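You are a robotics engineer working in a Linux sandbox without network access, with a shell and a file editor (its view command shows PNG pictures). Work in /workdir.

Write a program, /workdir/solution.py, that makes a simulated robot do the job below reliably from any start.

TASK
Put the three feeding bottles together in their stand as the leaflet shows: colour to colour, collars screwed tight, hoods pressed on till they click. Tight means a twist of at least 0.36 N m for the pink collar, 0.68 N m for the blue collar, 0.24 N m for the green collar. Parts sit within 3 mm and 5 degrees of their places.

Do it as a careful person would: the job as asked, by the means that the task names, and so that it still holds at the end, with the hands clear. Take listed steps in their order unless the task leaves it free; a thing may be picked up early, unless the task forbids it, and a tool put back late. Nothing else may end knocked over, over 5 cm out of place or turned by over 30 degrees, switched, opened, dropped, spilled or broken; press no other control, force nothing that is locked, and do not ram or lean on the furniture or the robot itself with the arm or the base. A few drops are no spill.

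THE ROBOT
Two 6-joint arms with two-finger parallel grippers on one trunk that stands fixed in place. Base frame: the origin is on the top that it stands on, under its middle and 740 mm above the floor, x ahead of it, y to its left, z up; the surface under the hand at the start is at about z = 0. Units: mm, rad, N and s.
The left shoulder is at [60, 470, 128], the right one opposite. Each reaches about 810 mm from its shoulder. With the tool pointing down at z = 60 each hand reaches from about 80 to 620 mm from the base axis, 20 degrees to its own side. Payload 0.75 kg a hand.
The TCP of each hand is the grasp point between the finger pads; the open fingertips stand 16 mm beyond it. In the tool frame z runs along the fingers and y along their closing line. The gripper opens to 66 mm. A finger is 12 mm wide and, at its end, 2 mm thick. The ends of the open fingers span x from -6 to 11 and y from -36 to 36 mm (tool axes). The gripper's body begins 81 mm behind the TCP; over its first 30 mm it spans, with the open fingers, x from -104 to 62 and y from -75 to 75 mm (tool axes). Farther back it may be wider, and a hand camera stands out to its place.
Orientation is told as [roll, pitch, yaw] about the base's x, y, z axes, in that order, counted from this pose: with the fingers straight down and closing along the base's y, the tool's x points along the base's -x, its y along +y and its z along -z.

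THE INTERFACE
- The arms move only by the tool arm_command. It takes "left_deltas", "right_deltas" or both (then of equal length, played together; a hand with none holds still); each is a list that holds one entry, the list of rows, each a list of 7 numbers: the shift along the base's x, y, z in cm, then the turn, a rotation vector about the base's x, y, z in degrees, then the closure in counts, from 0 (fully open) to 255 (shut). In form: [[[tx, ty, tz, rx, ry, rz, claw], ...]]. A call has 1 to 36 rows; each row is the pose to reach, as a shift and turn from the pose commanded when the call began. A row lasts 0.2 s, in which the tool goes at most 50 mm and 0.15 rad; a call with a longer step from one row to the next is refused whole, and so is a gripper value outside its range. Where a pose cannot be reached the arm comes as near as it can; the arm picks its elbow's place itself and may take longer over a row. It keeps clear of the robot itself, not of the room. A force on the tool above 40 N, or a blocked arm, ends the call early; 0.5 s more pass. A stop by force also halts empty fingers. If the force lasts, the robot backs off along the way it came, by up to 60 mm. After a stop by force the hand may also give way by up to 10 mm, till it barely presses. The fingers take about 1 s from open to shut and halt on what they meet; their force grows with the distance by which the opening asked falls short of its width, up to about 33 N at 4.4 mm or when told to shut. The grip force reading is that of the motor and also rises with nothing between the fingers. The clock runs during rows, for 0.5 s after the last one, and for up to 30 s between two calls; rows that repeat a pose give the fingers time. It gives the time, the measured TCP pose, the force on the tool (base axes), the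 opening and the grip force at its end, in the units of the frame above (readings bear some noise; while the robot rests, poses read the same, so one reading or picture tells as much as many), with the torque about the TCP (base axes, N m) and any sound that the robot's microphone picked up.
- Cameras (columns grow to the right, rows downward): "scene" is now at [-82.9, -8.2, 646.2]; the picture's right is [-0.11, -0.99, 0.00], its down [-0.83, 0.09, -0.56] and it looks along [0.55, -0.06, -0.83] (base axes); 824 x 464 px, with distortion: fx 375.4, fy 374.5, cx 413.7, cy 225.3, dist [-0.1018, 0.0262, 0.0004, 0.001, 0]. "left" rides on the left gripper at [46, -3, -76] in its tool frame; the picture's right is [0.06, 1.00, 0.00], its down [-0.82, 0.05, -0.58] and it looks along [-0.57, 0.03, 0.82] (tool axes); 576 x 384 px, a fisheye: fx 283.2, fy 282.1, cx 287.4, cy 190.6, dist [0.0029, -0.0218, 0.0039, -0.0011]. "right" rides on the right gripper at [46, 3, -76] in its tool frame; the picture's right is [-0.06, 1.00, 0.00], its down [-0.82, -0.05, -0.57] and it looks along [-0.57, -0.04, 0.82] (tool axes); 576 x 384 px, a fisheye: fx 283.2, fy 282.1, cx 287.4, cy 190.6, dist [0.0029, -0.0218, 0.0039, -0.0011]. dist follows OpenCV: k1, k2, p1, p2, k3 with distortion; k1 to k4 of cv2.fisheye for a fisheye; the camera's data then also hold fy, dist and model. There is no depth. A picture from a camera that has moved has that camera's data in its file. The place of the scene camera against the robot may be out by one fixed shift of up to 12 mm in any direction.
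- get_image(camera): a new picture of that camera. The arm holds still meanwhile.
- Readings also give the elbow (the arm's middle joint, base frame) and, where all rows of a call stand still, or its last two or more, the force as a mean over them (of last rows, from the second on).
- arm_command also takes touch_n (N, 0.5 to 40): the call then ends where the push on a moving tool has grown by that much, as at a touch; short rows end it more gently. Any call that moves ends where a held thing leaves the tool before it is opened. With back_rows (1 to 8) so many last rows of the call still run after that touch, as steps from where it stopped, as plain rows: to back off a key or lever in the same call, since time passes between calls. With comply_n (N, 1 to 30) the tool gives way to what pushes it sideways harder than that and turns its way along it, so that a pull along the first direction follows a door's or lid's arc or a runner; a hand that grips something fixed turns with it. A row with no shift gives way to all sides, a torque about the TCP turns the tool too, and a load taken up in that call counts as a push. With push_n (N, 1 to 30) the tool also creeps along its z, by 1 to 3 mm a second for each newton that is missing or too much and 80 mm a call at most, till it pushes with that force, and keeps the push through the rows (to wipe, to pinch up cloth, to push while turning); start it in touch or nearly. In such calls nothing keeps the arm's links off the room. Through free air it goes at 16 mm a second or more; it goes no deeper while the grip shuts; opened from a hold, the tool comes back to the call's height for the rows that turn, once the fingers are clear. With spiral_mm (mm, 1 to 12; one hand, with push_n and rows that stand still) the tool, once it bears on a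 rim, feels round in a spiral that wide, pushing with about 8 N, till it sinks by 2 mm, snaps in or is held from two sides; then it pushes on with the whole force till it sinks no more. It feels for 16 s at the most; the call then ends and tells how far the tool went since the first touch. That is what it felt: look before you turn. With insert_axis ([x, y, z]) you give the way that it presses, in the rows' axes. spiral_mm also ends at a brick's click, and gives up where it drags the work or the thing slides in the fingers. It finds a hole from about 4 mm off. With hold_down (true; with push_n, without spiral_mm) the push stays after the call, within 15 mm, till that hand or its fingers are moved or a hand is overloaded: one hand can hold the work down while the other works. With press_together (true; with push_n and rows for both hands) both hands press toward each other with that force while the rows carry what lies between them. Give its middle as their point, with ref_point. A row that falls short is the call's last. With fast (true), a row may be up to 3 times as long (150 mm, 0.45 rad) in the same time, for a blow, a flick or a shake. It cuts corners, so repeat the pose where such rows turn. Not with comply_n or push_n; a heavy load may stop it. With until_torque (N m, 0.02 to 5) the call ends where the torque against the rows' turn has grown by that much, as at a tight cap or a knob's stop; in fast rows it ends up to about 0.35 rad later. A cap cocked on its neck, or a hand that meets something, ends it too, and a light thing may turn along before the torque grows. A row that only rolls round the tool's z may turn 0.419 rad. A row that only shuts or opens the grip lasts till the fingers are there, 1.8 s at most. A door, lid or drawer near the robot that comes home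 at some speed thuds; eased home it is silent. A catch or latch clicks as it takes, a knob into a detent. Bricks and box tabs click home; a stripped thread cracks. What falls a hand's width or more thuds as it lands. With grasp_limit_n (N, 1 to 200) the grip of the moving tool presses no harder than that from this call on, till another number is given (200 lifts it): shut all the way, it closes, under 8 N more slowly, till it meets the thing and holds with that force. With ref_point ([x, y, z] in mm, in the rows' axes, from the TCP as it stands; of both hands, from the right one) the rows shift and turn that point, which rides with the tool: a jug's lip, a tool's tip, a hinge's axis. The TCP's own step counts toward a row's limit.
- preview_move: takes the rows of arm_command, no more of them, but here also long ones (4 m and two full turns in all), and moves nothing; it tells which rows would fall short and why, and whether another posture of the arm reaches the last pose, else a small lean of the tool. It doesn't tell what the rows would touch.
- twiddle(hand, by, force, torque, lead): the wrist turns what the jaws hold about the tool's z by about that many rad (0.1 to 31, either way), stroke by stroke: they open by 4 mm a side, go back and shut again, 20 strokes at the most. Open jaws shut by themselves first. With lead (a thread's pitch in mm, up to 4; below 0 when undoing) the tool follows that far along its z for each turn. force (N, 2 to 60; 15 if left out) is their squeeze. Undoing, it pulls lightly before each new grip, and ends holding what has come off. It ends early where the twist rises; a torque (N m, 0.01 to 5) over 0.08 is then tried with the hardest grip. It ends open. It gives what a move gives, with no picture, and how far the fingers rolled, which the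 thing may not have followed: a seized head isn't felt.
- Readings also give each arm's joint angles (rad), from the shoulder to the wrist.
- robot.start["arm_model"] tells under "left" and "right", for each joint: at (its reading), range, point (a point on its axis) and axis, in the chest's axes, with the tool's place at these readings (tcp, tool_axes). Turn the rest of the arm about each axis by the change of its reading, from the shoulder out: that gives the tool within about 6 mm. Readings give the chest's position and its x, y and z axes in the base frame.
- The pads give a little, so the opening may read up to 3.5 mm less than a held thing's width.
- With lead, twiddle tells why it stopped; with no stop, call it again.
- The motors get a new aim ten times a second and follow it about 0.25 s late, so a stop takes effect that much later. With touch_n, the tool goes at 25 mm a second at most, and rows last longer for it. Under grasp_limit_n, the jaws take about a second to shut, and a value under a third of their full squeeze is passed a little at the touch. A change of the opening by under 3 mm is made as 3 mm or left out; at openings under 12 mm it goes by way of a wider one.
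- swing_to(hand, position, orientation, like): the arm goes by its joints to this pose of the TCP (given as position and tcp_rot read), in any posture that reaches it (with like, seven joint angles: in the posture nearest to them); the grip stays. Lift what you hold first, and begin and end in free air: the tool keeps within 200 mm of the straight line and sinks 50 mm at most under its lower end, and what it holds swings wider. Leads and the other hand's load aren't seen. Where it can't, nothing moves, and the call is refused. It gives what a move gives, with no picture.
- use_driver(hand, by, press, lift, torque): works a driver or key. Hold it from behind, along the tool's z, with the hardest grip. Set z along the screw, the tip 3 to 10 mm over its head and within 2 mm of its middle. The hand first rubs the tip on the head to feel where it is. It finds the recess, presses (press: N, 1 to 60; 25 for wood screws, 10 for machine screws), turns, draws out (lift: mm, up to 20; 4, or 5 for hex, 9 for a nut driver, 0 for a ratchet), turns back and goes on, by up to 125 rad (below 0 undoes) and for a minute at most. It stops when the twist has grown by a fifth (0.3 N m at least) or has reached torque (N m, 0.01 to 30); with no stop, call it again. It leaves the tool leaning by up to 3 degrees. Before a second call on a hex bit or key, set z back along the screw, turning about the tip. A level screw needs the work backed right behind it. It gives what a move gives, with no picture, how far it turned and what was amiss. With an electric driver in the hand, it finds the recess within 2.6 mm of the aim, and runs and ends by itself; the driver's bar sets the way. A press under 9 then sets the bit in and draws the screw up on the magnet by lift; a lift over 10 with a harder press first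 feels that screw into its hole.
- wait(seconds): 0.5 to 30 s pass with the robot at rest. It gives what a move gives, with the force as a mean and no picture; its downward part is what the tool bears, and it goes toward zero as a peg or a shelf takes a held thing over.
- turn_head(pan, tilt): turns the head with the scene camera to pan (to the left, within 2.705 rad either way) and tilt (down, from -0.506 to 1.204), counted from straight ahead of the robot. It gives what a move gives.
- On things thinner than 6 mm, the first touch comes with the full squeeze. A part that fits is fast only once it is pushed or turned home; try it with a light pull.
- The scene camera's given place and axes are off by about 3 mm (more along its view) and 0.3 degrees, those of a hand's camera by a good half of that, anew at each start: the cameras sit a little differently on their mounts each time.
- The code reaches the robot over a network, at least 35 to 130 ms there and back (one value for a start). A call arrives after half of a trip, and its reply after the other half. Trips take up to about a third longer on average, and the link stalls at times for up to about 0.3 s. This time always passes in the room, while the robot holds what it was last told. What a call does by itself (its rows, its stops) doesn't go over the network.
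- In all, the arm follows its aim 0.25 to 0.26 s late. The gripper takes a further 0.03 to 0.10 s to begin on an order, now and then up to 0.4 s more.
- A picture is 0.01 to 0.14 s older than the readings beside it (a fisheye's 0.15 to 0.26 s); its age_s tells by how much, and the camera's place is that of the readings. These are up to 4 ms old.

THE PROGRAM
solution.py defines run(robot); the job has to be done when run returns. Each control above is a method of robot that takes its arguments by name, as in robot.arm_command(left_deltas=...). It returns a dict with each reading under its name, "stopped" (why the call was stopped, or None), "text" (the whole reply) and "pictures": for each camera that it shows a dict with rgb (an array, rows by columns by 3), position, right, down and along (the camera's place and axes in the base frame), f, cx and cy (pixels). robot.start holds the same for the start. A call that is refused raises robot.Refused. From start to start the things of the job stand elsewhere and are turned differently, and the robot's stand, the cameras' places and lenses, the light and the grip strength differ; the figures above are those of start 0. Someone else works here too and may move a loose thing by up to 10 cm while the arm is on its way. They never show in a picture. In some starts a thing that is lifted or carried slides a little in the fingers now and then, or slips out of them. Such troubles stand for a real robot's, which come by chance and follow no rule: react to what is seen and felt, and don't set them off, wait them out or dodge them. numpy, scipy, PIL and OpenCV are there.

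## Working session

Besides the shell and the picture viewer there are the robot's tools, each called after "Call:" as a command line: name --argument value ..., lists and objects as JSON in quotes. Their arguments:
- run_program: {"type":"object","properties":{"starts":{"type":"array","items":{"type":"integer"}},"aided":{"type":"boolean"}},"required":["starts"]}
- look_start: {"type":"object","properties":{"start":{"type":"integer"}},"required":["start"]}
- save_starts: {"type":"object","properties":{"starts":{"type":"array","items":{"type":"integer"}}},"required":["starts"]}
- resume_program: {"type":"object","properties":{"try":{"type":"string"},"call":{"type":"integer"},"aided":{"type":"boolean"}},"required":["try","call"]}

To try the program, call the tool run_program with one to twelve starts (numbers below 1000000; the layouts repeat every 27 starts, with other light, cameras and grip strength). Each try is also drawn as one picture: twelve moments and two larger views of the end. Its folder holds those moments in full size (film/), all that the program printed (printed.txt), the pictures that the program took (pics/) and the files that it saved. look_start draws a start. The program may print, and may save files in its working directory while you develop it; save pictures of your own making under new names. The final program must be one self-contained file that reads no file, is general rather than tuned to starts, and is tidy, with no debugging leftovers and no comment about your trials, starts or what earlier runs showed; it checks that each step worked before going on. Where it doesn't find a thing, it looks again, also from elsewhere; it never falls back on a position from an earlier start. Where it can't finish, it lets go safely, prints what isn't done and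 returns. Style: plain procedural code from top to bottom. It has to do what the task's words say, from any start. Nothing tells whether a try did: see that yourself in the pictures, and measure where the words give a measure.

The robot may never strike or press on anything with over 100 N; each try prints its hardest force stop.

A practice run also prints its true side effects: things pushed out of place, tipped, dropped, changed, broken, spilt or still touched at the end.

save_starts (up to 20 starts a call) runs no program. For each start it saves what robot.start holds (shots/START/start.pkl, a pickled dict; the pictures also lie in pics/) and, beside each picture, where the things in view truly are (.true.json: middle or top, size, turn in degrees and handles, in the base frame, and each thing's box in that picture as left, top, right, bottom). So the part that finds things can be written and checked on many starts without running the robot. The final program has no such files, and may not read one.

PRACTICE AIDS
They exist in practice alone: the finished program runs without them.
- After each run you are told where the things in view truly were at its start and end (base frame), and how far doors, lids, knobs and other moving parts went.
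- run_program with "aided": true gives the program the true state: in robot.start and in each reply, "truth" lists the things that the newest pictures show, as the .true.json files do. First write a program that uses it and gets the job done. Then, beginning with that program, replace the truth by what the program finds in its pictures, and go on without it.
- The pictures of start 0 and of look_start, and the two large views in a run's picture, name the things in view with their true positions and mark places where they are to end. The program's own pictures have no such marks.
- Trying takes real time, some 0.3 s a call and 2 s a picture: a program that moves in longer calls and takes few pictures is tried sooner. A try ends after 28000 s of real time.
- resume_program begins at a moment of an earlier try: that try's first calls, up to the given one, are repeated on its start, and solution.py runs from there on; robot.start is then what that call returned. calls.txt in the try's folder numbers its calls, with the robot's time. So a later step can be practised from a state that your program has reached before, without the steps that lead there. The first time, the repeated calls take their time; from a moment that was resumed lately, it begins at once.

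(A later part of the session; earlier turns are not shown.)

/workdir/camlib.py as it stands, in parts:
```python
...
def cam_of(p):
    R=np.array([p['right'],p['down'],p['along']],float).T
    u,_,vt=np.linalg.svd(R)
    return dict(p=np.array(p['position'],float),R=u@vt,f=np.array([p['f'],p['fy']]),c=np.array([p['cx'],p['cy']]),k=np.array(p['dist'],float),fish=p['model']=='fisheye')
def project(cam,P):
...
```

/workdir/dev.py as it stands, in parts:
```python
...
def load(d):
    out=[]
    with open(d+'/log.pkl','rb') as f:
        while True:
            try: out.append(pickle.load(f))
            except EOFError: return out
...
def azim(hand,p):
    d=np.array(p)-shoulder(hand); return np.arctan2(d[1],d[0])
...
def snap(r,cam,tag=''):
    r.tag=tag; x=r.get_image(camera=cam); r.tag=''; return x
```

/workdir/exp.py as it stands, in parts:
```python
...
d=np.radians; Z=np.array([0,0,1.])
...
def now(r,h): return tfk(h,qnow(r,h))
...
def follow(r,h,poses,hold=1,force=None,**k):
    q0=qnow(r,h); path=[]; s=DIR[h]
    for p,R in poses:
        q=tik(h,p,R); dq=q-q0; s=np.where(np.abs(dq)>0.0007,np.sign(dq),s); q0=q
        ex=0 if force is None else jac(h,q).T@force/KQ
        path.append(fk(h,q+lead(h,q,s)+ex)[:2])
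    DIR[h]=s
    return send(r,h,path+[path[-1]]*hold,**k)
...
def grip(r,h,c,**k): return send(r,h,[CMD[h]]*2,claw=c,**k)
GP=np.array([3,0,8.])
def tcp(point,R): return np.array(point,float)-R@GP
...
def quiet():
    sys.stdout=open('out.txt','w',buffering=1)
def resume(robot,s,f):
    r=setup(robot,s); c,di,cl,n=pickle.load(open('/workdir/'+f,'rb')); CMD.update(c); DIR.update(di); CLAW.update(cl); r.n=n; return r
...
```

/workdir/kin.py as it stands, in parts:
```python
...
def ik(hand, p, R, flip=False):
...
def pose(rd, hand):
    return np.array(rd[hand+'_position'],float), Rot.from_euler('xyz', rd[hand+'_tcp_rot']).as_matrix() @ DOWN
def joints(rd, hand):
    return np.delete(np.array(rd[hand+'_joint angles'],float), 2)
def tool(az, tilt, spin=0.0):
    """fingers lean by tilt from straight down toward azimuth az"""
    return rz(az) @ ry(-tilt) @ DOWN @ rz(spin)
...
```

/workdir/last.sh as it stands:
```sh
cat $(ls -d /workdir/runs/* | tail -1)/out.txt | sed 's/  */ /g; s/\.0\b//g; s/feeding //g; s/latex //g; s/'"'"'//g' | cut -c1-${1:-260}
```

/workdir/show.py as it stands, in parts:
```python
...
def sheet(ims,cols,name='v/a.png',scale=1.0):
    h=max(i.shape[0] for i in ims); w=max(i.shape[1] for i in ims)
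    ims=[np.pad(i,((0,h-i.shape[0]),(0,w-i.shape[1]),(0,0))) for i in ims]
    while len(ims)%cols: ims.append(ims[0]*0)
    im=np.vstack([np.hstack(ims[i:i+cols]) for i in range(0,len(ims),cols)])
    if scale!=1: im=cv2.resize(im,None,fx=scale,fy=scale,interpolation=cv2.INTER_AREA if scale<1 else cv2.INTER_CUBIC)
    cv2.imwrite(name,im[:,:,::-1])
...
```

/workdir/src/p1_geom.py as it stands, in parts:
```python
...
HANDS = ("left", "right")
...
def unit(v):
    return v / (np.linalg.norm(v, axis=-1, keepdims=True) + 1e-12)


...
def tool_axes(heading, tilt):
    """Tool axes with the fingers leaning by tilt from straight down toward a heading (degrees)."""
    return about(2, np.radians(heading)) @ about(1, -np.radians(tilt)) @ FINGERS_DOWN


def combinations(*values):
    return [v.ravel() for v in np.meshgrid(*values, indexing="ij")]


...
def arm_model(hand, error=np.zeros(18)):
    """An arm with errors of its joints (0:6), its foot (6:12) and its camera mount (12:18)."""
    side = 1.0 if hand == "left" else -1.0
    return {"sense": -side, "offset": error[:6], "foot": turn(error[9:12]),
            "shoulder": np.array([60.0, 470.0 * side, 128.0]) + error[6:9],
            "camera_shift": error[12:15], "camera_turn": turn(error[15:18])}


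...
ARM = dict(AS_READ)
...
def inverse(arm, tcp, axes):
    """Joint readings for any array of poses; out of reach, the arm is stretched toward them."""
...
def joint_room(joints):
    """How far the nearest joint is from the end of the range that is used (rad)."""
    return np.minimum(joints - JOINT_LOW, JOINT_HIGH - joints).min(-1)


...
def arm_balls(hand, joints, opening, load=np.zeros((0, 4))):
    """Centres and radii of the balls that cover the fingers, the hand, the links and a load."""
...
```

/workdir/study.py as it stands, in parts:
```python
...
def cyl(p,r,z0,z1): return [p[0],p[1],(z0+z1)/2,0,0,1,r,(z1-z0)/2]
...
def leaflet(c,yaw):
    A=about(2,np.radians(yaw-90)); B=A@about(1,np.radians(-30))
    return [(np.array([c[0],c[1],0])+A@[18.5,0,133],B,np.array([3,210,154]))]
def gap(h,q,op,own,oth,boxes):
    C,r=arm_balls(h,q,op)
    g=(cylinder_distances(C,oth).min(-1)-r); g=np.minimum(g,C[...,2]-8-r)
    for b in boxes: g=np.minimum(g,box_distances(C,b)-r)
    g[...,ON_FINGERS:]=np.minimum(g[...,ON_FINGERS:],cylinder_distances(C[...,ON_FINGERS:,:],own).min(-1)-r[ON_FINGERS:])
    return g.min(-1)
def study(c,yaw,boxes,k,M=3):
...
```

Call:
resume_program --try "011_start12" --call 188 --aided true

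```text
start 12: the program ran to its end; ended at 332 s after 40 calls; force stops 0; side effects: none; picture: runs/015_start12/film.png
truly, at the start (base frame, mm): bottle stand middle [467.0, -20.0, 24.0], turned 90.0 degrees; pink feeding bottle middle [412.0, 270.0, 71.0], turned 90.0 degrees; latex teat middle [602.0, -260.0, 31.0], turned 90.0 degrees; blue feeding bottle middle [459.0, -322.0, 71.0], turned -14.0 degrees; latex teat middle [353.0, -148.0, 31.0], turned -114.0 degrees; green feeding bottle middle [425.0, -233.0, 71.0], turned 117.0 degrees; latex teat middle [545.0, 208.0, 31.0], turned 37.0 degrees; pink collar middle [622.0, 21.0, 20.0], turned -108.0 degrees; pink hood middle [559.0, -327.0, 32.0], turned -10.0 degrees; blue collar middle [638.0, 298.0, 20.0], turned 123.0 degrees; blue hood middle [490.0, 288.0, 32.0], turned 69.0 degrees; green collar middle [633.0, -84.0, 20.0], turned 28.0 degrees; green hood middle [360.0, 109.0, 32.0], turned 77.0 degrees; bottle leaflet middle [203.0, 2.0, 133.0], turned 91.0 degrees; bottle mat middle [502.0, -20.0, 4.0], turned 90.0 degrees; orange t-shirt middle [313.0, 508.0, 32.0], its own corners (two of the hem, then the upper outer ends) [[317.0, 429.0, 1.0], [309.0, 501.0, 1.0], [411.0, 557.0, 1.0], [236.0, 453.0, 1.0]], the middle of its top edge [336.0, 592.0, 5.0], 20% lying open
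truly, at the end (base frame, mm): bottle stand middle [474.0, 35.0, 24.0], turned 89.0 degrees; pink feeding bottle middle [412.0, 270.0, 71.0], turned 90.0 degrees; latex teat middle [602.0, -260.0, 31.0], turned 90.0 degrees; blue feeding bottle middle [475.0, 35.0, 81.0], turned 16.0 degrees; latex teat middle [474.0, 35.0, 160.0], turned -100.0 degrees; green feeding bottle middle [425.0, -233.0, 71.0], turned 117.0 degrees; latex teat middle [545.0, 208.0, 31.0], turned 37.0 degrees; pink collar middle [622.0, 21.0, 20.0], turned -108.0 degrees; pink hood middle [559.0, -327.0, 32.0], turned -10.0 degrees; blue collar middle [475.0, 35.0, 141.0], turned 31.0 degrees; blue hood middle [490.0, 288.0, 32.0], turned 69.0 degrees; green collar middle [633.0, -84.0, 20.0], turned 28.0 degrees; green hood middle [360.0, 109.0, 32.0], turned 77.0 degrees; bottle mat middle [502.0, -20.0, 4.0], turned 90.0 degrees; bottle leaflet middle [200.0, 2.0, 133.0], turned 90.0 degrees
```

```bash
cd /workdir; sh last.sh
```

```text
188 tight az 13.9 gp [472.4 -17. 139.3] F [4.5, -6.2, 2.2] T [0.19, 0.19, 0.85] w 54.3
191 free az 12.8 gp [472.1 -17.4 139.6] F [4.9, -7.4, 0.7] T [0.06, 0.15, 0.05] w 54.3
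 [([471, -18, 24], 90, 0), ([473, -18, 81], 6, 1), ([474, -18, 141], 48, 1)]
193 (0, 0, 0) az 2.9 gp [471.9 -18.1 138.9] F [6.4, -8.4, 1.3] T [0.09, 0.09, 0.06] w 54.3
 [([471, -18, 24], 90, 0), ([473, -19, 81], -4, 1), ([473, -19, 141], 38, 1)]
195 (0, 0, -10) az -7.3 gp [470.5 -15.1 138.6] F [-3.8, 4.3, 9.5] T [-0.1, -0.24, 0.09] w 54.3
 [([471, -18, 24], 90, 0), ([471, -17, 80], -13, 0), ([472, -17, 141], 27, 0)]
197 (0, 0, -20) az -17.7 gp [468.9 -14.4 138.7] F [-3.9, 3.3, 19.2] T [-0.49, 0.09, 0.16] w 54.3
 [([471, -18, 24], 90, 0), ([470, -16, 81], -14, 1), ([469, -16, 141], 17, 1)]
199 (0, 0, -30) az -28.4 gp [466.7 -11.8 139. ] F [-9.2, 4.6, 27.2] T [-0.49, 0.31, 0.16] w 54.3
 [([471, -18, 24], 90, 0), ([469, -16, 81], -16, 2), ([467, -14, 141], 5, 2)]
202 back az 17.5 gp [472.4 -17.3 138.6] F [-5.6, 9.2, 0.2] T [-0.02, -0.03, -0.09] w 54.3
 [([471, -18, 24], 90, 0), ([473, -19, 81], 31, 2), ([474, -18, 142], 52, 2)]
204 (0, 5, -20) az 11.4 gp [468.5 -9.7 138.9] F [-1.2, -7, 17] T [-0.54, 0.02, 0.21] w 54.3
 [([471, -18, 24], 90, 0), ([470, -14, 82], 26, 3), ([470, -10, 142], 45, 3)]
206 (0, 9, -20) az 0.8 gp [465.5 -7.8 139.3] F [-3.1, -14.9, 19.4] T [-0.82, 0.88, 0.11] w 54.3
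 [([471, -18, 24], 90, 0), ([469, -13, 82], 17, 5), ([467, -9, 142], 34, 5)]
208 (0, -9, -20) az -10.1 gp [469.2 -20.3 135.5] F [4.1, 13.9, 16.2] T [0.47, -1.06, 0.27] w 54.3
 [([471, -18, 24], 90, 0), ([471, -21, 81], 6, 2), ([470, -23, 141], 22, 2)]
210 (0, 5, -8) az -19.9 gp [466.2 -14. 136.7] F [-8, -1.5, 11.8] T [-0.26, 1.14, 0.14] w 54
 [([471, -18, 24], 90, 0), ([470, -17, 82], -3, 3), ([467, -16, 141], 13, 3)]
213 rest az -0.1 gp [469.4 -19.6 136.2] F [6.6, -8.3, 1] T [0.14, 0.29, -0.02] w 54
 [([473, -18, 24], 90, 0), ([472, -21, 81], 16, 2), ([471, -22, 142], 32, 2)]
215 lifted az -0.1 gp [469.2 -19.2 162. ] F [-6.9, 8.1, -3.4] T [-0.1, -0.03, -0.03] w 54
 [([473, -18, 24], 90, 0), ([472, -19, 107], 16, 2), ([471, -21, 167], 32, 2)]
217 out az -0.1 gp [399.7 -19.7 193.7] F [5.4, -8.2, 1.7] T [0.1, 0.03, -0.03] w 54
 [([473, -18, 24], 90, 0), ([403, -20, 139], 16, 2), ([401, -22, 199], 32, 2)]
219 over az -0.1 gp [471.3 -18.7 158.9] F [-6.9, 8.1, -3] T [-0.06, -0.04, 0.08] w 54
 [([473, -18, 24], 90, 0), ([474, -19, 104], 16, 2), ([473, -20, 164], 32, 2)]
221 in az -0.2 gp [470.6 -20. 136.2] F [7.3, -6.8, 3.1] T [0.13, 0.23, 0.04] w 54
 [([473, -18, 24], 90, 0), ([473, -20, 81], 16, 2), ([472, -22, 142], 32, 2)]
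223 dragged az -0.6 gp [465.1 46.8 137.8] F [5, -8.7, 0.6] T [-0.2, 0.04, 0.02] w 54
 [([474, 35, 24], 89, 0), ([471, 40, 83], 16, 7), ([466, 46, 143], 32, 7)]
```

```bash
cd /workdir
cat > solution.py <<'E'
import sys; sys.path.insert(0,'/workdir')
from exp import *
def run(robot):
    quiet()
    r=resume(robot,12,'st2.pkl')
    h='left'; g='right'; c=np.array([471.5,-18,140.]); az=azim(h,[467.3,-20.3,140])
    def at(a,dz=0):
        R=tool(az+d(a),d(30)); return tcp(c+[0,0,dz],R),R
    def rep(tag,pic=True):
        p,R=now(r,h); T={t['name']:t for t in snap(r,h)['truth']}; C,B=T['blue collar'],T['blue feeding bottle']
        print(r.n,tag,'az %.1f'%(np.degrees(np.arctan2(-R[0,1],R[1,1])-az)),'z %.1f'%(p+R@GP)[2],'Fz',r.last['left_force'][2],'Tz',r.last['left_ft_torque'][2],r.last['right_ft_torque'][2],'rel',(C['yaw']-B['yaw']+180)%360-180,'bot',B['yaw'],B['tilt'],C['tilt'],C['centre'][2]-B['centre'][2],'teat',[t['yaw'] for t in [T.get('latex teat',{'yaw':0})]])
        return abs(r.last['right_ft_torque'][2])
    W=lambda z:np.array([0,0,-z,0,0,0.])*1e-3
    follow(r,h,[at(x) for x in (15,12.5)]); rep('tight')
    for f in (8,15,22): follow(r,h,[at(12.3)],force=W(f)); rep('press %d'%f)
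    a=12.5
    for k in range(2):
        while a>-32:
            follow(r,h,[at(a-4),at(a-8)],force=W(22)); a-=8
            if rep('turn %d'%a)>0.7: break
        else:
            follow(r,h,[at(a)]); rep('unpressed'); grip(r,h,0); follow(r,h,[at(x) for x in np.arange(a,31,7)]+[at(30)]); a=30; grip(r,h,255); rep('regrip'); continue
        break
    follow(r,h,[at(a)]); rep('unpressed')
    for s in (-4,-4,4,4,4,4,4):
        a+=s; follow(r,h,[at(a)]); rep('free %d'%a)
    grip(r,h,0); grip(r,g,0)
E
```

```text
(no output)
```

Call:
resume_program --try "011_start12" --call 188 --aided true

```text
start 12: the program ran to its end; ended at 315 s after 34 calls; force stops 0; side effects: none; picture: runs/016_start12/film.png
truly, at the start (base frame, mm): bottle stand middle [467.0, -20.0, 24.0], turned 90.0 degrees; pink feeding bottle middle [412.0, 270.0, 71.0], turned 90.0 degrees; latex teat middle [602.0, -260.0, 31.0], turned 90.0 degrees; blue feeding bottle middle [459.0, -322.0, 71.0], turned -14.0 degrees; latex teat middle [353.0, -148.0, 31.0], turned -114.0 degrees; green feeding bottle middle [425.0, -233.0, 71.0], turned 117.0 degrees; latex teat middle [545.0, 208.0, 31.0], turned 37.0 degrees; pink collar middle [622.0, 21.0, 20.0], turned -108.0 degrees; pink hood middle [559.0, -327.0, 32.0], turned -10.0 degrees; blue collar middle [638.0, 298.0, 20.0], turned 123.0 degrees; blue hood middle [490.0, 288.0, 32.0], turned 69.0 degrees; green collar middle [633.0, -84.0, 20.0], turned 28.0 degrees; green hood middle [360.0, 109.0, 32.0], turned 77.0 degrees; bottle leaflet middle [203.0, 2.0, 133.0], turned 91.0 degrees; bottle mat middle [502.0, -20.0, 4.0], turned 90.0 degrees; orange t-shirt middle [313.0, 508.0, 32.0], its own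 corners (two of the hem, then the upper outer ends) [[317.0, 429.0, 1.0], [309.0, 501.0, 1.0], [411.0, 557.0, 1.0], [236.0, 453.0, 1.0]], the middle of its top edge [336.0, 592.0, 5.0], 20% lying open
truly, at the end (base frame, mm): bottle stand middle [473.0, -19.0, 24.0], turned 90.0 degrees; pink feeding bottle middle [412.0, 270.0, 71.0], turned 90.0 degrees; latex teat middle [602.0, -260.0, 31.0], turned 90.0 degrees; blue feeding bottle middle [474.0, -19.0, 81.0], turned 9.0 degrees; latex teat middle [473.0, -18.0, 160.0], turned -108.0 degrees; green feeding bottle middle [425.0, -233.0, 71.0], turned 117.0 degrees; latex teat middle [545.0, 208.0, 31.0], turned 37.0 degrees; pink collar middle [622.0, 21.0, 20.0], turned -108.0 degrees; pink hood middle [559.0, -327.0, 32.0], turned -10.0 degrees; blue collar middle [474.0, -19.0, 141.0], turned 19.0 degrees; blue hood middle [490.0, 288.0, 32.0], turned 69.0 degrees; green collar middle [633.0, -84.0, 20.0], turned 28.0 degrees; green hood middle [360.0, 109.0, 32.0], turned 77.0 degrees; bottle mat middle [502.0, -20.0, 4.0], turned 90.0 degrees; bottle leaflet middle [200.0, 2.0, 133.0], turned 90.0 degrees
```

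```bash
cd /workdir; sh last.sh
```

```text
189 tight az 13.9 z 139.3 Fz 2.2 Tz 0.85 -0.67 rel 42 bot 7 1 1 60 teat [37]
191 press 8 az 13 z 139.2 Fz 7.1 Tz 0.33 -0.24 rel 41 bot 7 1 1 60 teat [37]
193 press 15 az 12.7 z 138.9 Fz 12.4 Tz 0.03 -0.21 rel 40 bot 7 1 1 60 teat [37]
195 press 22 az 12.9 z 138.5 Fz 20.4 Tz -0.05 0 rel 40 bot 7 1 1 60 teat [37]
197 turn 4 az 5.1 z 138.7 Fz 18.6 Tz 0.16 -0.13 rel 32 bot 8 1 1 60 teat [37]
199 turn -3 az -2.9 z 138.3 Fz 19.8 Tz 0.17 -0.12 rel 23 bot 8 1 1 60 teat [37]
201 turn -11 az -10.8 z 138 Fz 19.3 Tz 0.4 -0.29 rel 16 bot 8 0 0 60 teat [37]
203 turn -19 az -18.7 z 137.5 Fz 20.1 Tz 0.84 -0.71 rel 10 bot 7 0 0 60 teat [37]
205 unpressed az -20 z 137.8 Fz 2.5 Tz -0.25 0.35 rel 9 bot 7 0 0 60 teat [37]
207 free -23 az -21.1 z 138.3 Fz 0.5 Tz 1.33 -1.18 rel 9 bot 6 2 2 61 teat [37]
209 free -27 az -25 z 138.5 Fz 0.6 Tz 1.26 -1.19 rel 10 bot 5 2 2 61 teat [37]
211 free -23 az -24.2 z 138 Fz 2.4 Tz -0.5 0.35 rel 10 bot 6 0 0 60 teat [37]
213 free -19 az -21 z 138 Fz 2.6 Tz -1.18 1.05 rel 10 bot 7 1 1 60 teat [37]
215 free -15 az -17.4 z 138 Fz 2.3 Tz -1.03 0.92 rel 10 bot 7 1 1 60 teat [37]
217 free -11 az -13 z 138.2 Fz 1.4 Tz -1 0.86 rel 11 bot 7 1 1 60 teat [37]
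219 free -7 az -9.4 z 138.5 Fz 0.7 Tz -1.4 1.28 rel 10 bot 9 1 1 60 teat [37]
```

```bash
cd /workdir
cat > t3.py <<'E'
from study import *
L=leaflet([205,0],90)
for x,y,yaw in [(450,0,0),(475,0,0),(500,0,0),(475,-40,0),(475,-80,0),(475,0,15),(475,0,30),(475,0,45),(475,-40,20),(475,-40,-20),(450,0,45),(450,0,60)]:
    print(x,y,yaw,*[' '.join(map(str,study([x,y],yaw,L,k,M=6))).ljust(36) for k in range(3)],sep='|')
E
python t3.py; python -c "
import cv2; im=cv2.imread('runs/015_start12/film.png'); print(im.shape); h=im.shape[0]; cv2.imwrite('v/a.png',im[int(h*0.55):])"
```

```text
450|0|0|160 sr 25 hold -102 88 85 0 9       |105 sr 25 hold -102 88 85 0 9       |25 sr 60 hold -84 60 85 1 9         
475|0|0|145 sr 25 hold -90 88 85 0 16       |80 sr 25 hold -84 88 100 0 14       |15 sr 55 hold -90 60 60 0 12        
500|0|0|125 sr 25 hold -78 80 60 0 7        |45 sr 25 hold -102 70 85 0 7        |10 sr 60 hold -84 60 72 0 10        
475|-40|0|275 sr 5 hold -78 88 100 0 20       |125 sr 25 hold -90 88 100 0 16      |25 sr 60 hold -78 80 85 0 8         
475|-80|0|280 sr 5 hold -96 88 100 0 14       |165 sr 25 hold -78 88 85 0 9        |65 sr 25 hold -78 88 100 0 9        
475|0|15|190 sr 5 hold -84 80 60 0 7         |80 sr 25 hold -72 88 100 0 15       |35 sl 65 hold 90 88 100 0 6         
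475|0|30|135 sr 5 hold -72 70 85 1 6         |80 sr 25 hold -72 80 60 0 7         |0                                   
475|0|45|105 sr 5 hold -42 70 85 1 6         |55 sr 25 hold -30 88 100 0 6        |0                                   
475|-40|20|280 sr 5 hold -84 88 100 0 7        |125 sr 25 hold -78 88 72 0 6        |35 sl 65 hold 96 80 100 0 6         
475|-40|-20|150 sr 20 hold -120 88 85 0 11      |125 sr 25 hold -102 88 85 0 13      |0                                   
450|0|45|90 sr 50 hold -42 60 85 0 16        |105 sl 25 hold 120 88 100 0 6       |0                                   
450|0|60|90 sr 50 hold -36 60 85 0 10        |50 sr 25 hold -36 80 100 0 13       |0                                   
(1000, 1280, 3)
```

View /workdir/v/a.png

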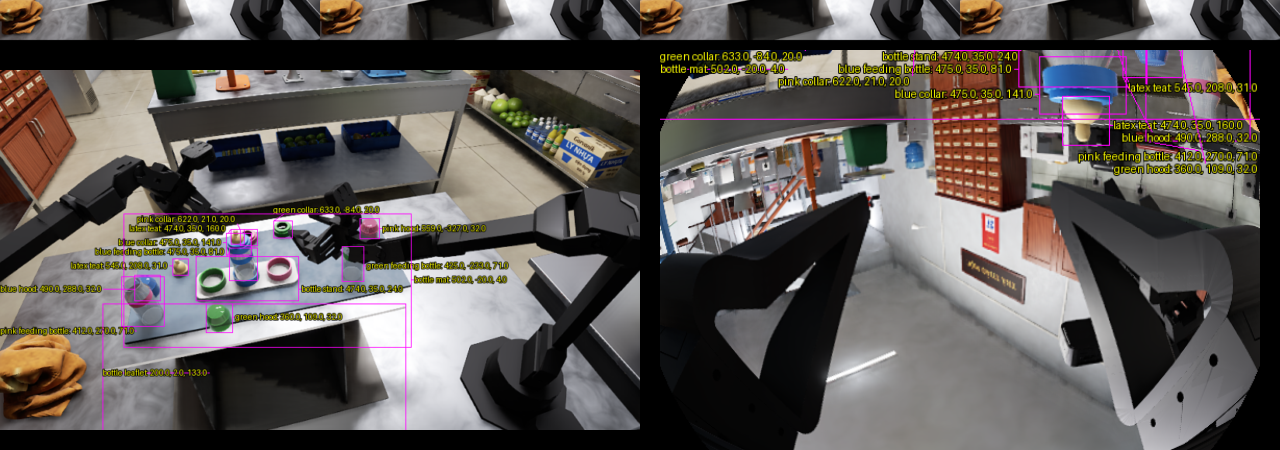

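```bash
cd /workdir; cat > t3.py <<'E'
from study import *
L=leaflet([205,0],90)
for yaw in (0,20,35,50,62,75):
  print('yaw',yaw)
  for x in (440,465,490,515):
    print(x,*['%4d:'%y+'/'.join('%3d'%study([x,y],yaw,L,k,M=6)[0] for k in range(3)) for y in (-160,-120,-80,-40,0)],sep='  ')
E
OMP_NUM_THREADS=1 python t3.py
```

```text
yaw 0
440  -160:285/290/  0  -120:280/285/135   -80:275/285/110   -40:275/155/ 65     0:180/110/ 25
465  -160:285/290/  0  -120:280/290/  0   -80:280/170/ 80   -40:275/135/ 25     0:150/ 90/ 20
490  -160:285/165/  0  -120:285/220/  0   -80:280/145/  0   -40:245/110/ 20     0:130/ 55/ 10
515  -160:290/  0/  0  -120:285/155/  0   -80:285/120/  0   -40:160/ 80/  0     0:115/ 30/  5
yaw 20
440  -160:  0/290/160  -120:280/285/130   -80:280/285/ 85   -40:275/155/ 45     0:275/110/ 60
465  -160:  0/290/120  -120:285/290/ 95   -80:280/170/ 50   -40:280/135/ 40     0:265/ 90/  0
490  -160:  5/295/  0  -120:285/220/ 65   -80:285/145/ 25   -40:280/110/  5     0:165/ 55/  0
515  -160:  5/125/  0  -120:290/155/ 20   -80:285/120/  5   -40:265/ 80/  0     0:145/ 30/  0
yaw 35
440  -160:  0/  5/155  -120: 10/135/120   -80: 80/130/ 80   -40: 90/100/ 20     0: 95/110/  5
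465  -160:  0/155/125  -120:  0/290/ 90   -80:130/170/ 35   -40:105/105/  5     0: 90/ 90/  0
490  -160:  0/295/100  -120:  0/220/ 55   -80:140/145/  5   -40:135/110/  0     0:115/ 55/  0
515  -160:  0/125/ 15  -120:  0/155/ 10   -80:135/120/  0   -40:130/ 80/  0     0:115/ 20/  0
yaw 50
440  -160:  0/  0/160  -120:  0/ 95/120   -80: 10/115/ 75   -40: 95/ 55/ 10     0: 95/110/  0
465  -160:  0/  0/130  -120:  0/ 65/ 95   -80:  5/160/ 30   -40:120/120/  5     0:115/ 40/  0
490  -160:  0/  0/105  -120:  0/ 50/ 60   -80:  0/ 65/ 10   -40:120/110/  0     0:105/ 40/  0
515  -160:  0/  0/ 70  -120:  0/ 40/ 20   -80:  0/115/  5   -40:110/ 80/  0     0:145/ 10/  0
yaw 62
440  -160:  0/  0/130  -120:  0/  0/125   -80:  0/115/ 80   -40:  5/ 60/ 20     0: 90/ 45/  0
465  -160:  0/  0/140  -120:  0/  0/100   -80:  0/160/ 45   -40:  5/120/  5     0: 90/ 35/  0
490  -160:  0/  0/110  -120:  0/  0/ 65   -80:  0/ 65/ 20   -40:  0/ 90/  0     0:210/ 40/  0
515  -160:  0/  0/ 80  -120:  0/  0/ 20   -80:  0/115/  5   -40:  0/ 50/  0     0: 90/  5/  0
yaw 75
440  -160:  0/  0/175  -120:  0/  0/135   -80:  0/  0/ 90   -40:  0/ 25/ 20     0: 10/ 15/  5
465  -160:  0/  0/145  -120:  0/  0/110   -80:  0/  0/ 60   -40:  0/ 45/ 20     0:  5/ 25/  0
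490  -160:  0/  0/125  -120:  0/  0/ 85   -80:  0/  0/ 20   -40:  0/110/  5     0:  5/ 40/  0
515  -160:  0/  0/ 95  -120:  0/  0/ 45   -80:  0/  0/  5   -40:  0/ 80/  0     0:  0/ 20/  0
```

```bash
cd /workdir; cat > t3.py <<'E'
from study import *
L=leaflet([205,0],90)
def bare(p): return [cyl(p,32,8,40),cyl(p,27,18,126),cyl(p,21,120,143)]
def hooded(p): return [cyl(p,32,8,40),cyl(p,27.5,18,180),cyl(p,22,170,195)]
def deliver(c,yaw,k,h,z,nb,op):
    d=np.array([np.cos(np.radians(yaw)),np.sin(np.radians(yaw)),0]); P=[np.array([c[0],c[1],0])+85*i*d for i in(-1,0,1)]
    own=np.array([cyl(P[k],32,8,40)]); oth=np.array(sum([nb(P[i]) for i in range(3) if i!=k],[]))
    t,a=combinations(np.arange(5,81,5.),np.arange(-180,180,5.)); R=tool_axes(a,t); q=inverse(ARM[h],P[k]+[0,0,z]-R@[3,0,8],R)
    ok=(joint_room(q)>0)&(joint_room(inverse(ARM[h],P[k]+[0,0,z+45]-R@[3,0,8],R))>0)
    if not ok.any(): return '  -   '
    g=gap(h,q[ok],op,own,oth,L); good=t[ok][g>min(g.max()-1,6)]
    return '%2d@%d-%d'%(g.max(),good.min(),good.max())
for x,y,yaw in [(450,-100,15),(450,-80,10),(450,-60,10),(465,-80,5),(450,-80,20),(450,-60,0),(450,-80,0),(440,-60,10)]:
    print(x,y,yaw,'screw',[study([x,y],yaw,L,k,M=6)[:3] for k in range(3)])
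    for h in HANDS: print('    ',h[0],*['%s '%n+' '.join(deliver([x,y],yaw,k,h,z,nb,op) for k in range(3)) for n,z,nb,op in [('bot',106,bare,62),('teat',157,stack,40),('col',146,stack,62),('hood',160,hooded,62)]],sep=' | ')
E
OMP_NUM_THREADS=1 python t3.py
```

```text
450 -100 15 screw [(280, 'sr', 5), (285, 'sr', 5), (100, 'sr', 25)]
     | l | bot 22@35-80 16@40-80 22@50-80 | teat 32@40-80 27@45-80 31@55-80 | col 24@40-80 16@45-80 21@55-80 | hood 25@40-80 16@45-80 21@55-80
     | r | bot 45@5-80 37@5-80 19@20-80 | teat 45@5-80 45@5-80 29@25-80 | col 45@5-80 43@5-80 19@25-80 | hood 45@5-80 38@5-80 18@25-80
450 -80 10 screw [(280, 'sr', 5), (240, 'sr', 5), (90, 'sr', 25)]
     | l | bot 26@30-80 16@35-80 20@50-80 | teat 36@30-80 27@40-80 30@50-80 | col 30@30-80 16@40-80 21@50-80 | hood 32@30-80 16@40-80 20@55-80
     | r | bot 45@5-80 37@5-80 20@20-80 | teat 45@5-80 45@10-80 30@25-80 | col 45@5-80 43@5-80 20@25-80 | hood 45@5-80 33@10-80 20@25-80
450 -60 10 screw [(275, 'sr', 5), (165, 'sr', 15), (65, 'sr', 25)]
     | l | bot 28@25-80 16@30-80 22@45-80 | teat 38@25-80 27@35-80 31@45-80 | col 33@25-80 16@35-80 21@50-80 | hood 35@30-80 16@35-80 21@50-80
     | r | bot 45@5-80 37@5-80 20@25-80 | teat 45@5-80 38@10-80 30@30-80 | col 45@5-80 37@10-80 20@30-80 | hood 45@5-80 27@15-80 18@30-80
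465 -80 5 screw [(280, 'sr', 5), (170, 'sr', 10), (70, 'sr', 25)]
     | l | bot 29@25-80 16@40-80 16@55-80 | teat 37@30-80 27@40-80 27@55-80 | col 32@30-80 16@40-80 16@60-80 | hood 34@30-80 16@45-80 16@60-80
     | r | bot 45@5-80 37@5-80 20@25-80 | teat 45@5-80 41@10-80 30@30-80 | col 45@5-80 37@10-80 20@25-80 | hood 45@5-80 30@10-80 20@30-80
450 -80 20 screw [(280, 'sr', 5), (240, 'sr', 5), (75, 'sr', 25)]
     | l | bot 22@35-80 16@35-80 24@40-80 | teat 33@35-80 27@40-80 33@45-80 | col 25@35-80 16@40-80 23@45-80 | hood 25@35-80 16@40-80 23@50-80
     | r | bot 45@5-80 37@5-80 16@25-80 | teat 45@5-80 45@10-80 27@30-80 | col 45@5-80 43@5-80 19@25-80 | hood 45@5-80 33@10-80 16@30-80
450 -60 0 screw [(275, 'sr', 5), (165, 'sr', 15), (80, 'sr', 25)]
     | l | bot 35@20-80 16@30-80 16@50-80 | teat 42@25-80 27@35-80 28@50-80 | col 40@20-80 16@35-80 18@55-80 | hood 40@25-80 16@40-80 16@55-80
     | r | bot 45@5-80 37@5-80 23@20-80 | teat 45@5-80 38@10-80 32@30-80 | col 45@5-80 37@10-80 22@25-80 | hood 45@5-80 27@15-80 22@30-80
450 -80 0 screw [(275, 'sr', 5), (240, 'sr', 5), (100, 'sr', 25)]
     | l | bot 31@25-80 16@35-80 16@55-80 | teat 39@30-80 27@40-80 27@55-80 | col 35@25-80 16@40-80 16@60-80 | hood 37@30-80 16@45-80 16@60-80
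     | r | bot 45@5-80 37@5-80 23@20-80 | teat 45@5-80 45@10-80 32@25-80 | col 45@5-80 37@5-80 22@25-80 | hood 45@5-80 33@10-80 22@25-80
440 -60 10 screw [(275, 'sr', 5), (185, 'sr', 5), (75, 'sr', 25)]
     | l | bot 28@20-80 16@30-80 22@40-80 | teat 38@25-80 27@35-80 32@45-80 | col 33@25-80 16@35-80 22@45-80 | hood 35@25-80 16@35-80 22@50-80
     | r | bot 45@5-80 37@5-80 20@20-80 | teat 45@5-80 45@10-80 30@30-80 | col 45@5-80 37@10-80 20@25-80 | hood 45@5-80 33@10-80 20@30-80
```

```bash
cd /workdir
grep -E "leaflet|bottle stand" layouts.txt | sed 's/  */ /g; s/bottle //; s/tilt.*//' | paste - - | awk '{print NR-1, $0}' | cut -c1-90
cat > t4.py <<'E'
exec(open('src/p1_geom.py').read())
from dev import load; from camlib import *; from show import sheet; import pickle, kin
C=pickle.load(open('calib.pkl','rb'))
for h in HANDS:
    X=C[12,h][0]; ARM[h]=arm_model(h,np.concatenate([np.radians(X[0]),X[2,:3],np.radians(X[2,3:]),np.zeros(6)]))
ims=[]
for d,idx in (('runs/011_start12',0),('runs/015_start12',0)):
    last=None; k=0
    for n,kw,r,t in load(d):
        if 'left_position' in r: last=r
        if n=='get_image' and kw['camera']=='scene':
            if k==idx:
                cam=cam_of(r['pictures']['scene']); im=cv2.resize(r['pictures']['scene']['rgb'],None,fx=2,fy=2,interpolation=cv2.INTER_CUBIC); im=(255*(im/255.)**0.55).astype(np.uint8)
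                for h in HANDS:
                    c,rad=arm_balls(h,kin.joints(last,h),last[h+'_width'])
                    for p,ra in zip(c,rad):
                        u=project(cam,p); e=np.linalg.norm(project(cam,p+ra*unit(np.cross(p-cam['p'],[1,0,0.])))-u); cv2.circle(im,tuple((u*2).astype(int)),int(e*2),(255,255,0),1,cv2.LINE_AA)
                ims.append(im[60:760])
            k+=1
sheet(ims[:1],1)
E
python t4.py
```

```text
0  leaflet [198, -30, 133] yaw 93.0 	 stand [467, -20, 24] yaw 90.0 
1  leaflet [195, -86, 133] yaw 95.0 	 stand [475, -26, 24] yaw 91.0 
2  leaflet [201, 72, 133] yaw 92.0 	 stand [467, -20, 24] yaw 90.0 
3  leaflet [196, -7, 133] yaw 90.0 	 stand [467, -20, 24] yaw 90.0 
4  leaflet [194, -102, 133] yaw 92.0 	 stand [467, -120, 24] yaw 90.0 
5  leaflet [201, -130, 133] yaw 89.0 	 stand [477, -137, 24] yaw -20.0 
6  leaflet [205, -54, 133] yaw 87.0 	 stand [467, -20, 24] yaw 89.0 
7  leaflet [197, -10, 133] yaw 89.0 	 stand [467, -20, 24] yaw 90.0 
8  leaflet [200, -38, 133] yaw 96.0 	 stand [471, -71, 24] yaw 89.0 
9  leaflet [197, -69, 133] yaw 88.0 	 stand [475, -24, 24] yaw 90.0 
10  leaflet [203, -17, 133] yaw 92.0 	 stand [470, -152, 24] yaw -1.0 
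11  leaflet [210, -22, 133] yaw 88.0 	 stand [462, -67, 24] yaw 173.0 
12  leaflet [203, 2, 133] yaw 91.0 	 stand [467, -20, 24] yaw 90.0 
13  leaflet [209, -145, 133] yaw 91.0 	 stand [467, -70, 24] yaw 90.0 
14  leaflet [205, 91, 133] yaw 98.0 	 stand [445, 33, 24] yaw 97.0 
15  leaflet [199, -120, 133] yaw 95.0 	 stand [472, -122, 24] yaw 90.0 
16  leaflet [193, 9, 133] yaw 97.0 	 stand [465, -19, 24] yaw 90.0 
17  leaflet [205, -36, 133] yaw 88.0 	 stand [467, -20, 24] yaw 90.0 
18  leaflet [211, 34, 133] yaw 90.0 	 stand [467, -70, 24] yaw 90.0 
19  leaflet [195, 35, 133] yaw 86.0 	 stand [467, -20, 24] yaw 90.0 
20  leaflet [199, -36, 133] yaw 83.0 	 stand [467, -20, 24] yaw 90.0 
21  leaflet [197, -40, 133] yaw 92.0 	 stand [458, 3, 24] yaw 15.0 
22  leaflet [200, -30, 133] yaw 95.0 	 stand [469, -65, 24] yaw 88.0 
23  leaflet [203, -68, 133] yaw 87.0 	 stand [432, -67, 24] yaw -68.0 
24  leaflet [198, 18, 133] yaw 88.0 	 stand [467, -70, 24] yaw 90.0 
25  leaflet [198, -7, 133] yaw 91.0 	 stand [474, -23, 24] yaw 89.0 
26  leaflet [198, -35, 133] yaw 90.0 	 stand [469, -21, 24] yaw 90.0 
```

View /workdir/v/a.png

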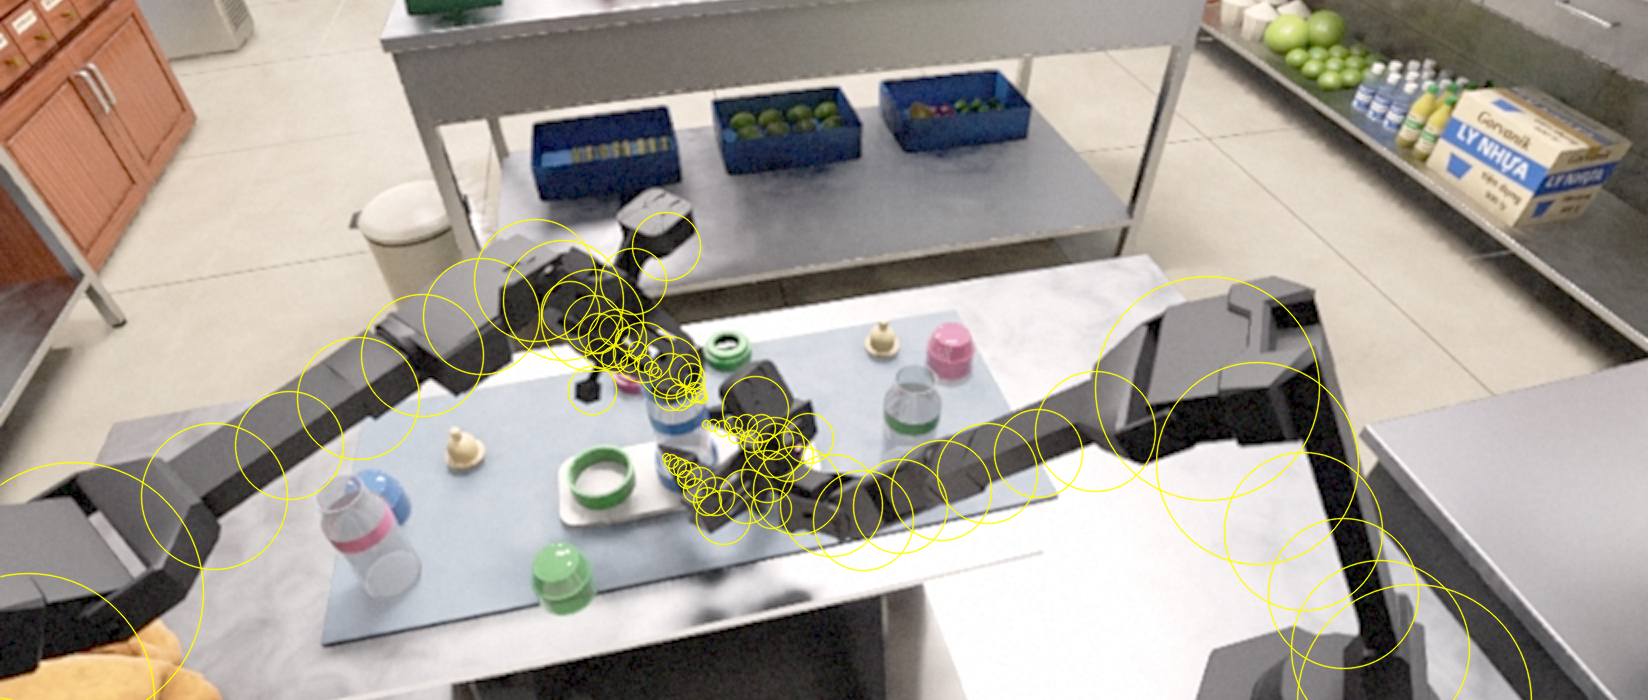

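```bash
cd /workdir; cat > t5.py <<'E'
from dev import *
c,di,cl,n=pickle.load(open('st2.pkl','rb')); L=load('runs/014_start12'); h='left'; P,R=c[h]; q0=None
for i,(nm,k,r,t) in enumerate(L):
    if nm=='arm_command' and h+'_deltas' in k:
        row=k[h+'_deltas'][0][-1]; P=P+np.array(row[:3])*10; R=Rot.from_rotvec(row[3:6],degrees=True).as_matrix()@R
        qc=ik(h,P,R); q=ik(h,*pose(r,h))
        if q0 is not None and 11<i<47: print(i,len(k[h+'_deltas'][0]),'dcmd',np.round((qc-qc0)*1e3).astype(int),'dq',np.round((q-q0)*1e3).astype(int),'lag',np.round((qc-q)*1e3).astype(int))
        q0,qc0=q,qc
E
python t5.py | sed 's/  */ /g; s/\[ /[/g'
```

```text
12 9 dcmd [-6 159 353 111 -427 -286] dq [-2 138 347 106 -424 -278] lag [-11 -7 4 12 -2 -19]
13 6 dcmd [59 89 5 43 -102 -27] dq [44 89 11 46 -106 -35] lag [4 -7 -2 10 2 -11]
14 2 dcmd [0 -15 3 5 12 0] dq [1 1 3 6 8 -3] lag [4 -22 -3 8 6 -8]
15 2 dcmd [-7 -2 0 0 0 0] dq [-1 0 1 2 6 -3] lag [-3 -25 -3 6 1 -5]
16 2 dcmd [0 -2 0 0 -10 0] dq [0 -1 2 1 -7 -1] lag [-3 -25 -5 5 -2 -4]
17 2 dcmd [0 -1 -10 0 0 0] dq [0 0 -1 0 0 0] lag [-3 -27 -14 5 -3 -4]
18 2 dcmd [0 -1 0 0 0 0] dq [-1 0 -2 -1 2 0] lag [-2 -29 -12 6 -4 -4]
20 2 dcmd [0 0 0 0 0 0] dq [0 -1 0 0 -1 1] lag [-2 -28 -11 6 -4 -5]
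21 4 dcmd [-2 -50 -35 -52 73 73] dq [1 -46 -33 -51 68 66] lag [-5 -33 -13 6 1 2]
22 10 dcmd [-44 -177 -329 -115 455 250] dq [-45 -185 -318 -113 452 243] lag [-4 -25 -23 3 4 9]
24 33 dcmd [723 320 -491 -502 -181 1284] dq [713 303 -489 -495 -179 1287] lag [6 -7 -25 -4 2 7]
26 4 dcmd [1 322 -510 0 195 0] dq [0 320 -507 -1 194 0] lag [6 -4 -29 -3 3 7]
27 2 dcmd [1 2 -9 0 0 0] dq [0 1 -5 -1 -3 3] lag [7 -4 -33 -2 6 4]
28 2 dcmd [1 1 -5 0 3 0] dq [1 3 -6 2 5 0] lag [8 -5 -31 -3 5 4]
29 2 dcmd [0 -20 0 0 0 0] dq [3 -5 9 -3 -7 3] lag [5 -21 -41 0 11 1]
30 2 dcmd [-8 22 -7 0 4 0] dq [0 -1 1 0 0 0] lag [-3 1 -49 0 16 1]
31 2 dcmd [-2 3 -8 0 5 0] dq [-1 12 -35 -2 24 -2] lag [-4 -7 -22 1 -3 2]
32 2 dcmd [-1 -25 28 10 -20 0] dq [-1 -8 23 10 -23 4] lag [-4 -24 -17 1 0 -2]
34 9 dcmd [-1 -99 311 -2 -210 -10] dq [-1 -87 290 1 -196 -7] lag [-4 -37 4 -1 -14 -5]
35 2 dcmd [7 -2 8 -10 -6 0] dq [-1 -3 20 -5 -18 -3] lag [4 -36 -8 -6 -2 -2]
36 2 dcmd [1 0 -17 0 14 0] dq [1 3 -17 -2 23 1] lag [4 -39 -8 -3 -11 -3]
37 2 dcmd [0 -2 14 0 -16 0] dq [-1 -5 16 2 -29 -2] lag [5 -36 -10 -5 3 0]
38 2 dcmd [1 21 -16 0 19 0] dq [1 4 -21 -5 32 1] lag [6 -19 -5 0 -11 -1]
39 2 dcmd [0 -20 18 10 -18 0] dq [0 -4 10 5 -16 0] lag [6 -35 3 5 -12 -2]
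40 2 dcmd [0 21 2 0 0 0] dq [0 2 6 4 -9 0] lag [6 -15 -1 2 -3 -2]
42 3 dcmd [-1 -22 11 -9 -9 10] dq [1 0 9 -4 -9 0] lag [4 -37 2 -3 -3 8]
44 3 dcmd [0 -3 19 0 -16 0] dq [0 -3 22 -1 -19 1] lag [4 -37 -1 -3 0 7]
46 3 dcmd [0 -2 14 0 -12 0] dq [-1 -6 14 3 -13 -3] lag [5 -33 -2 -5 1 9]
```

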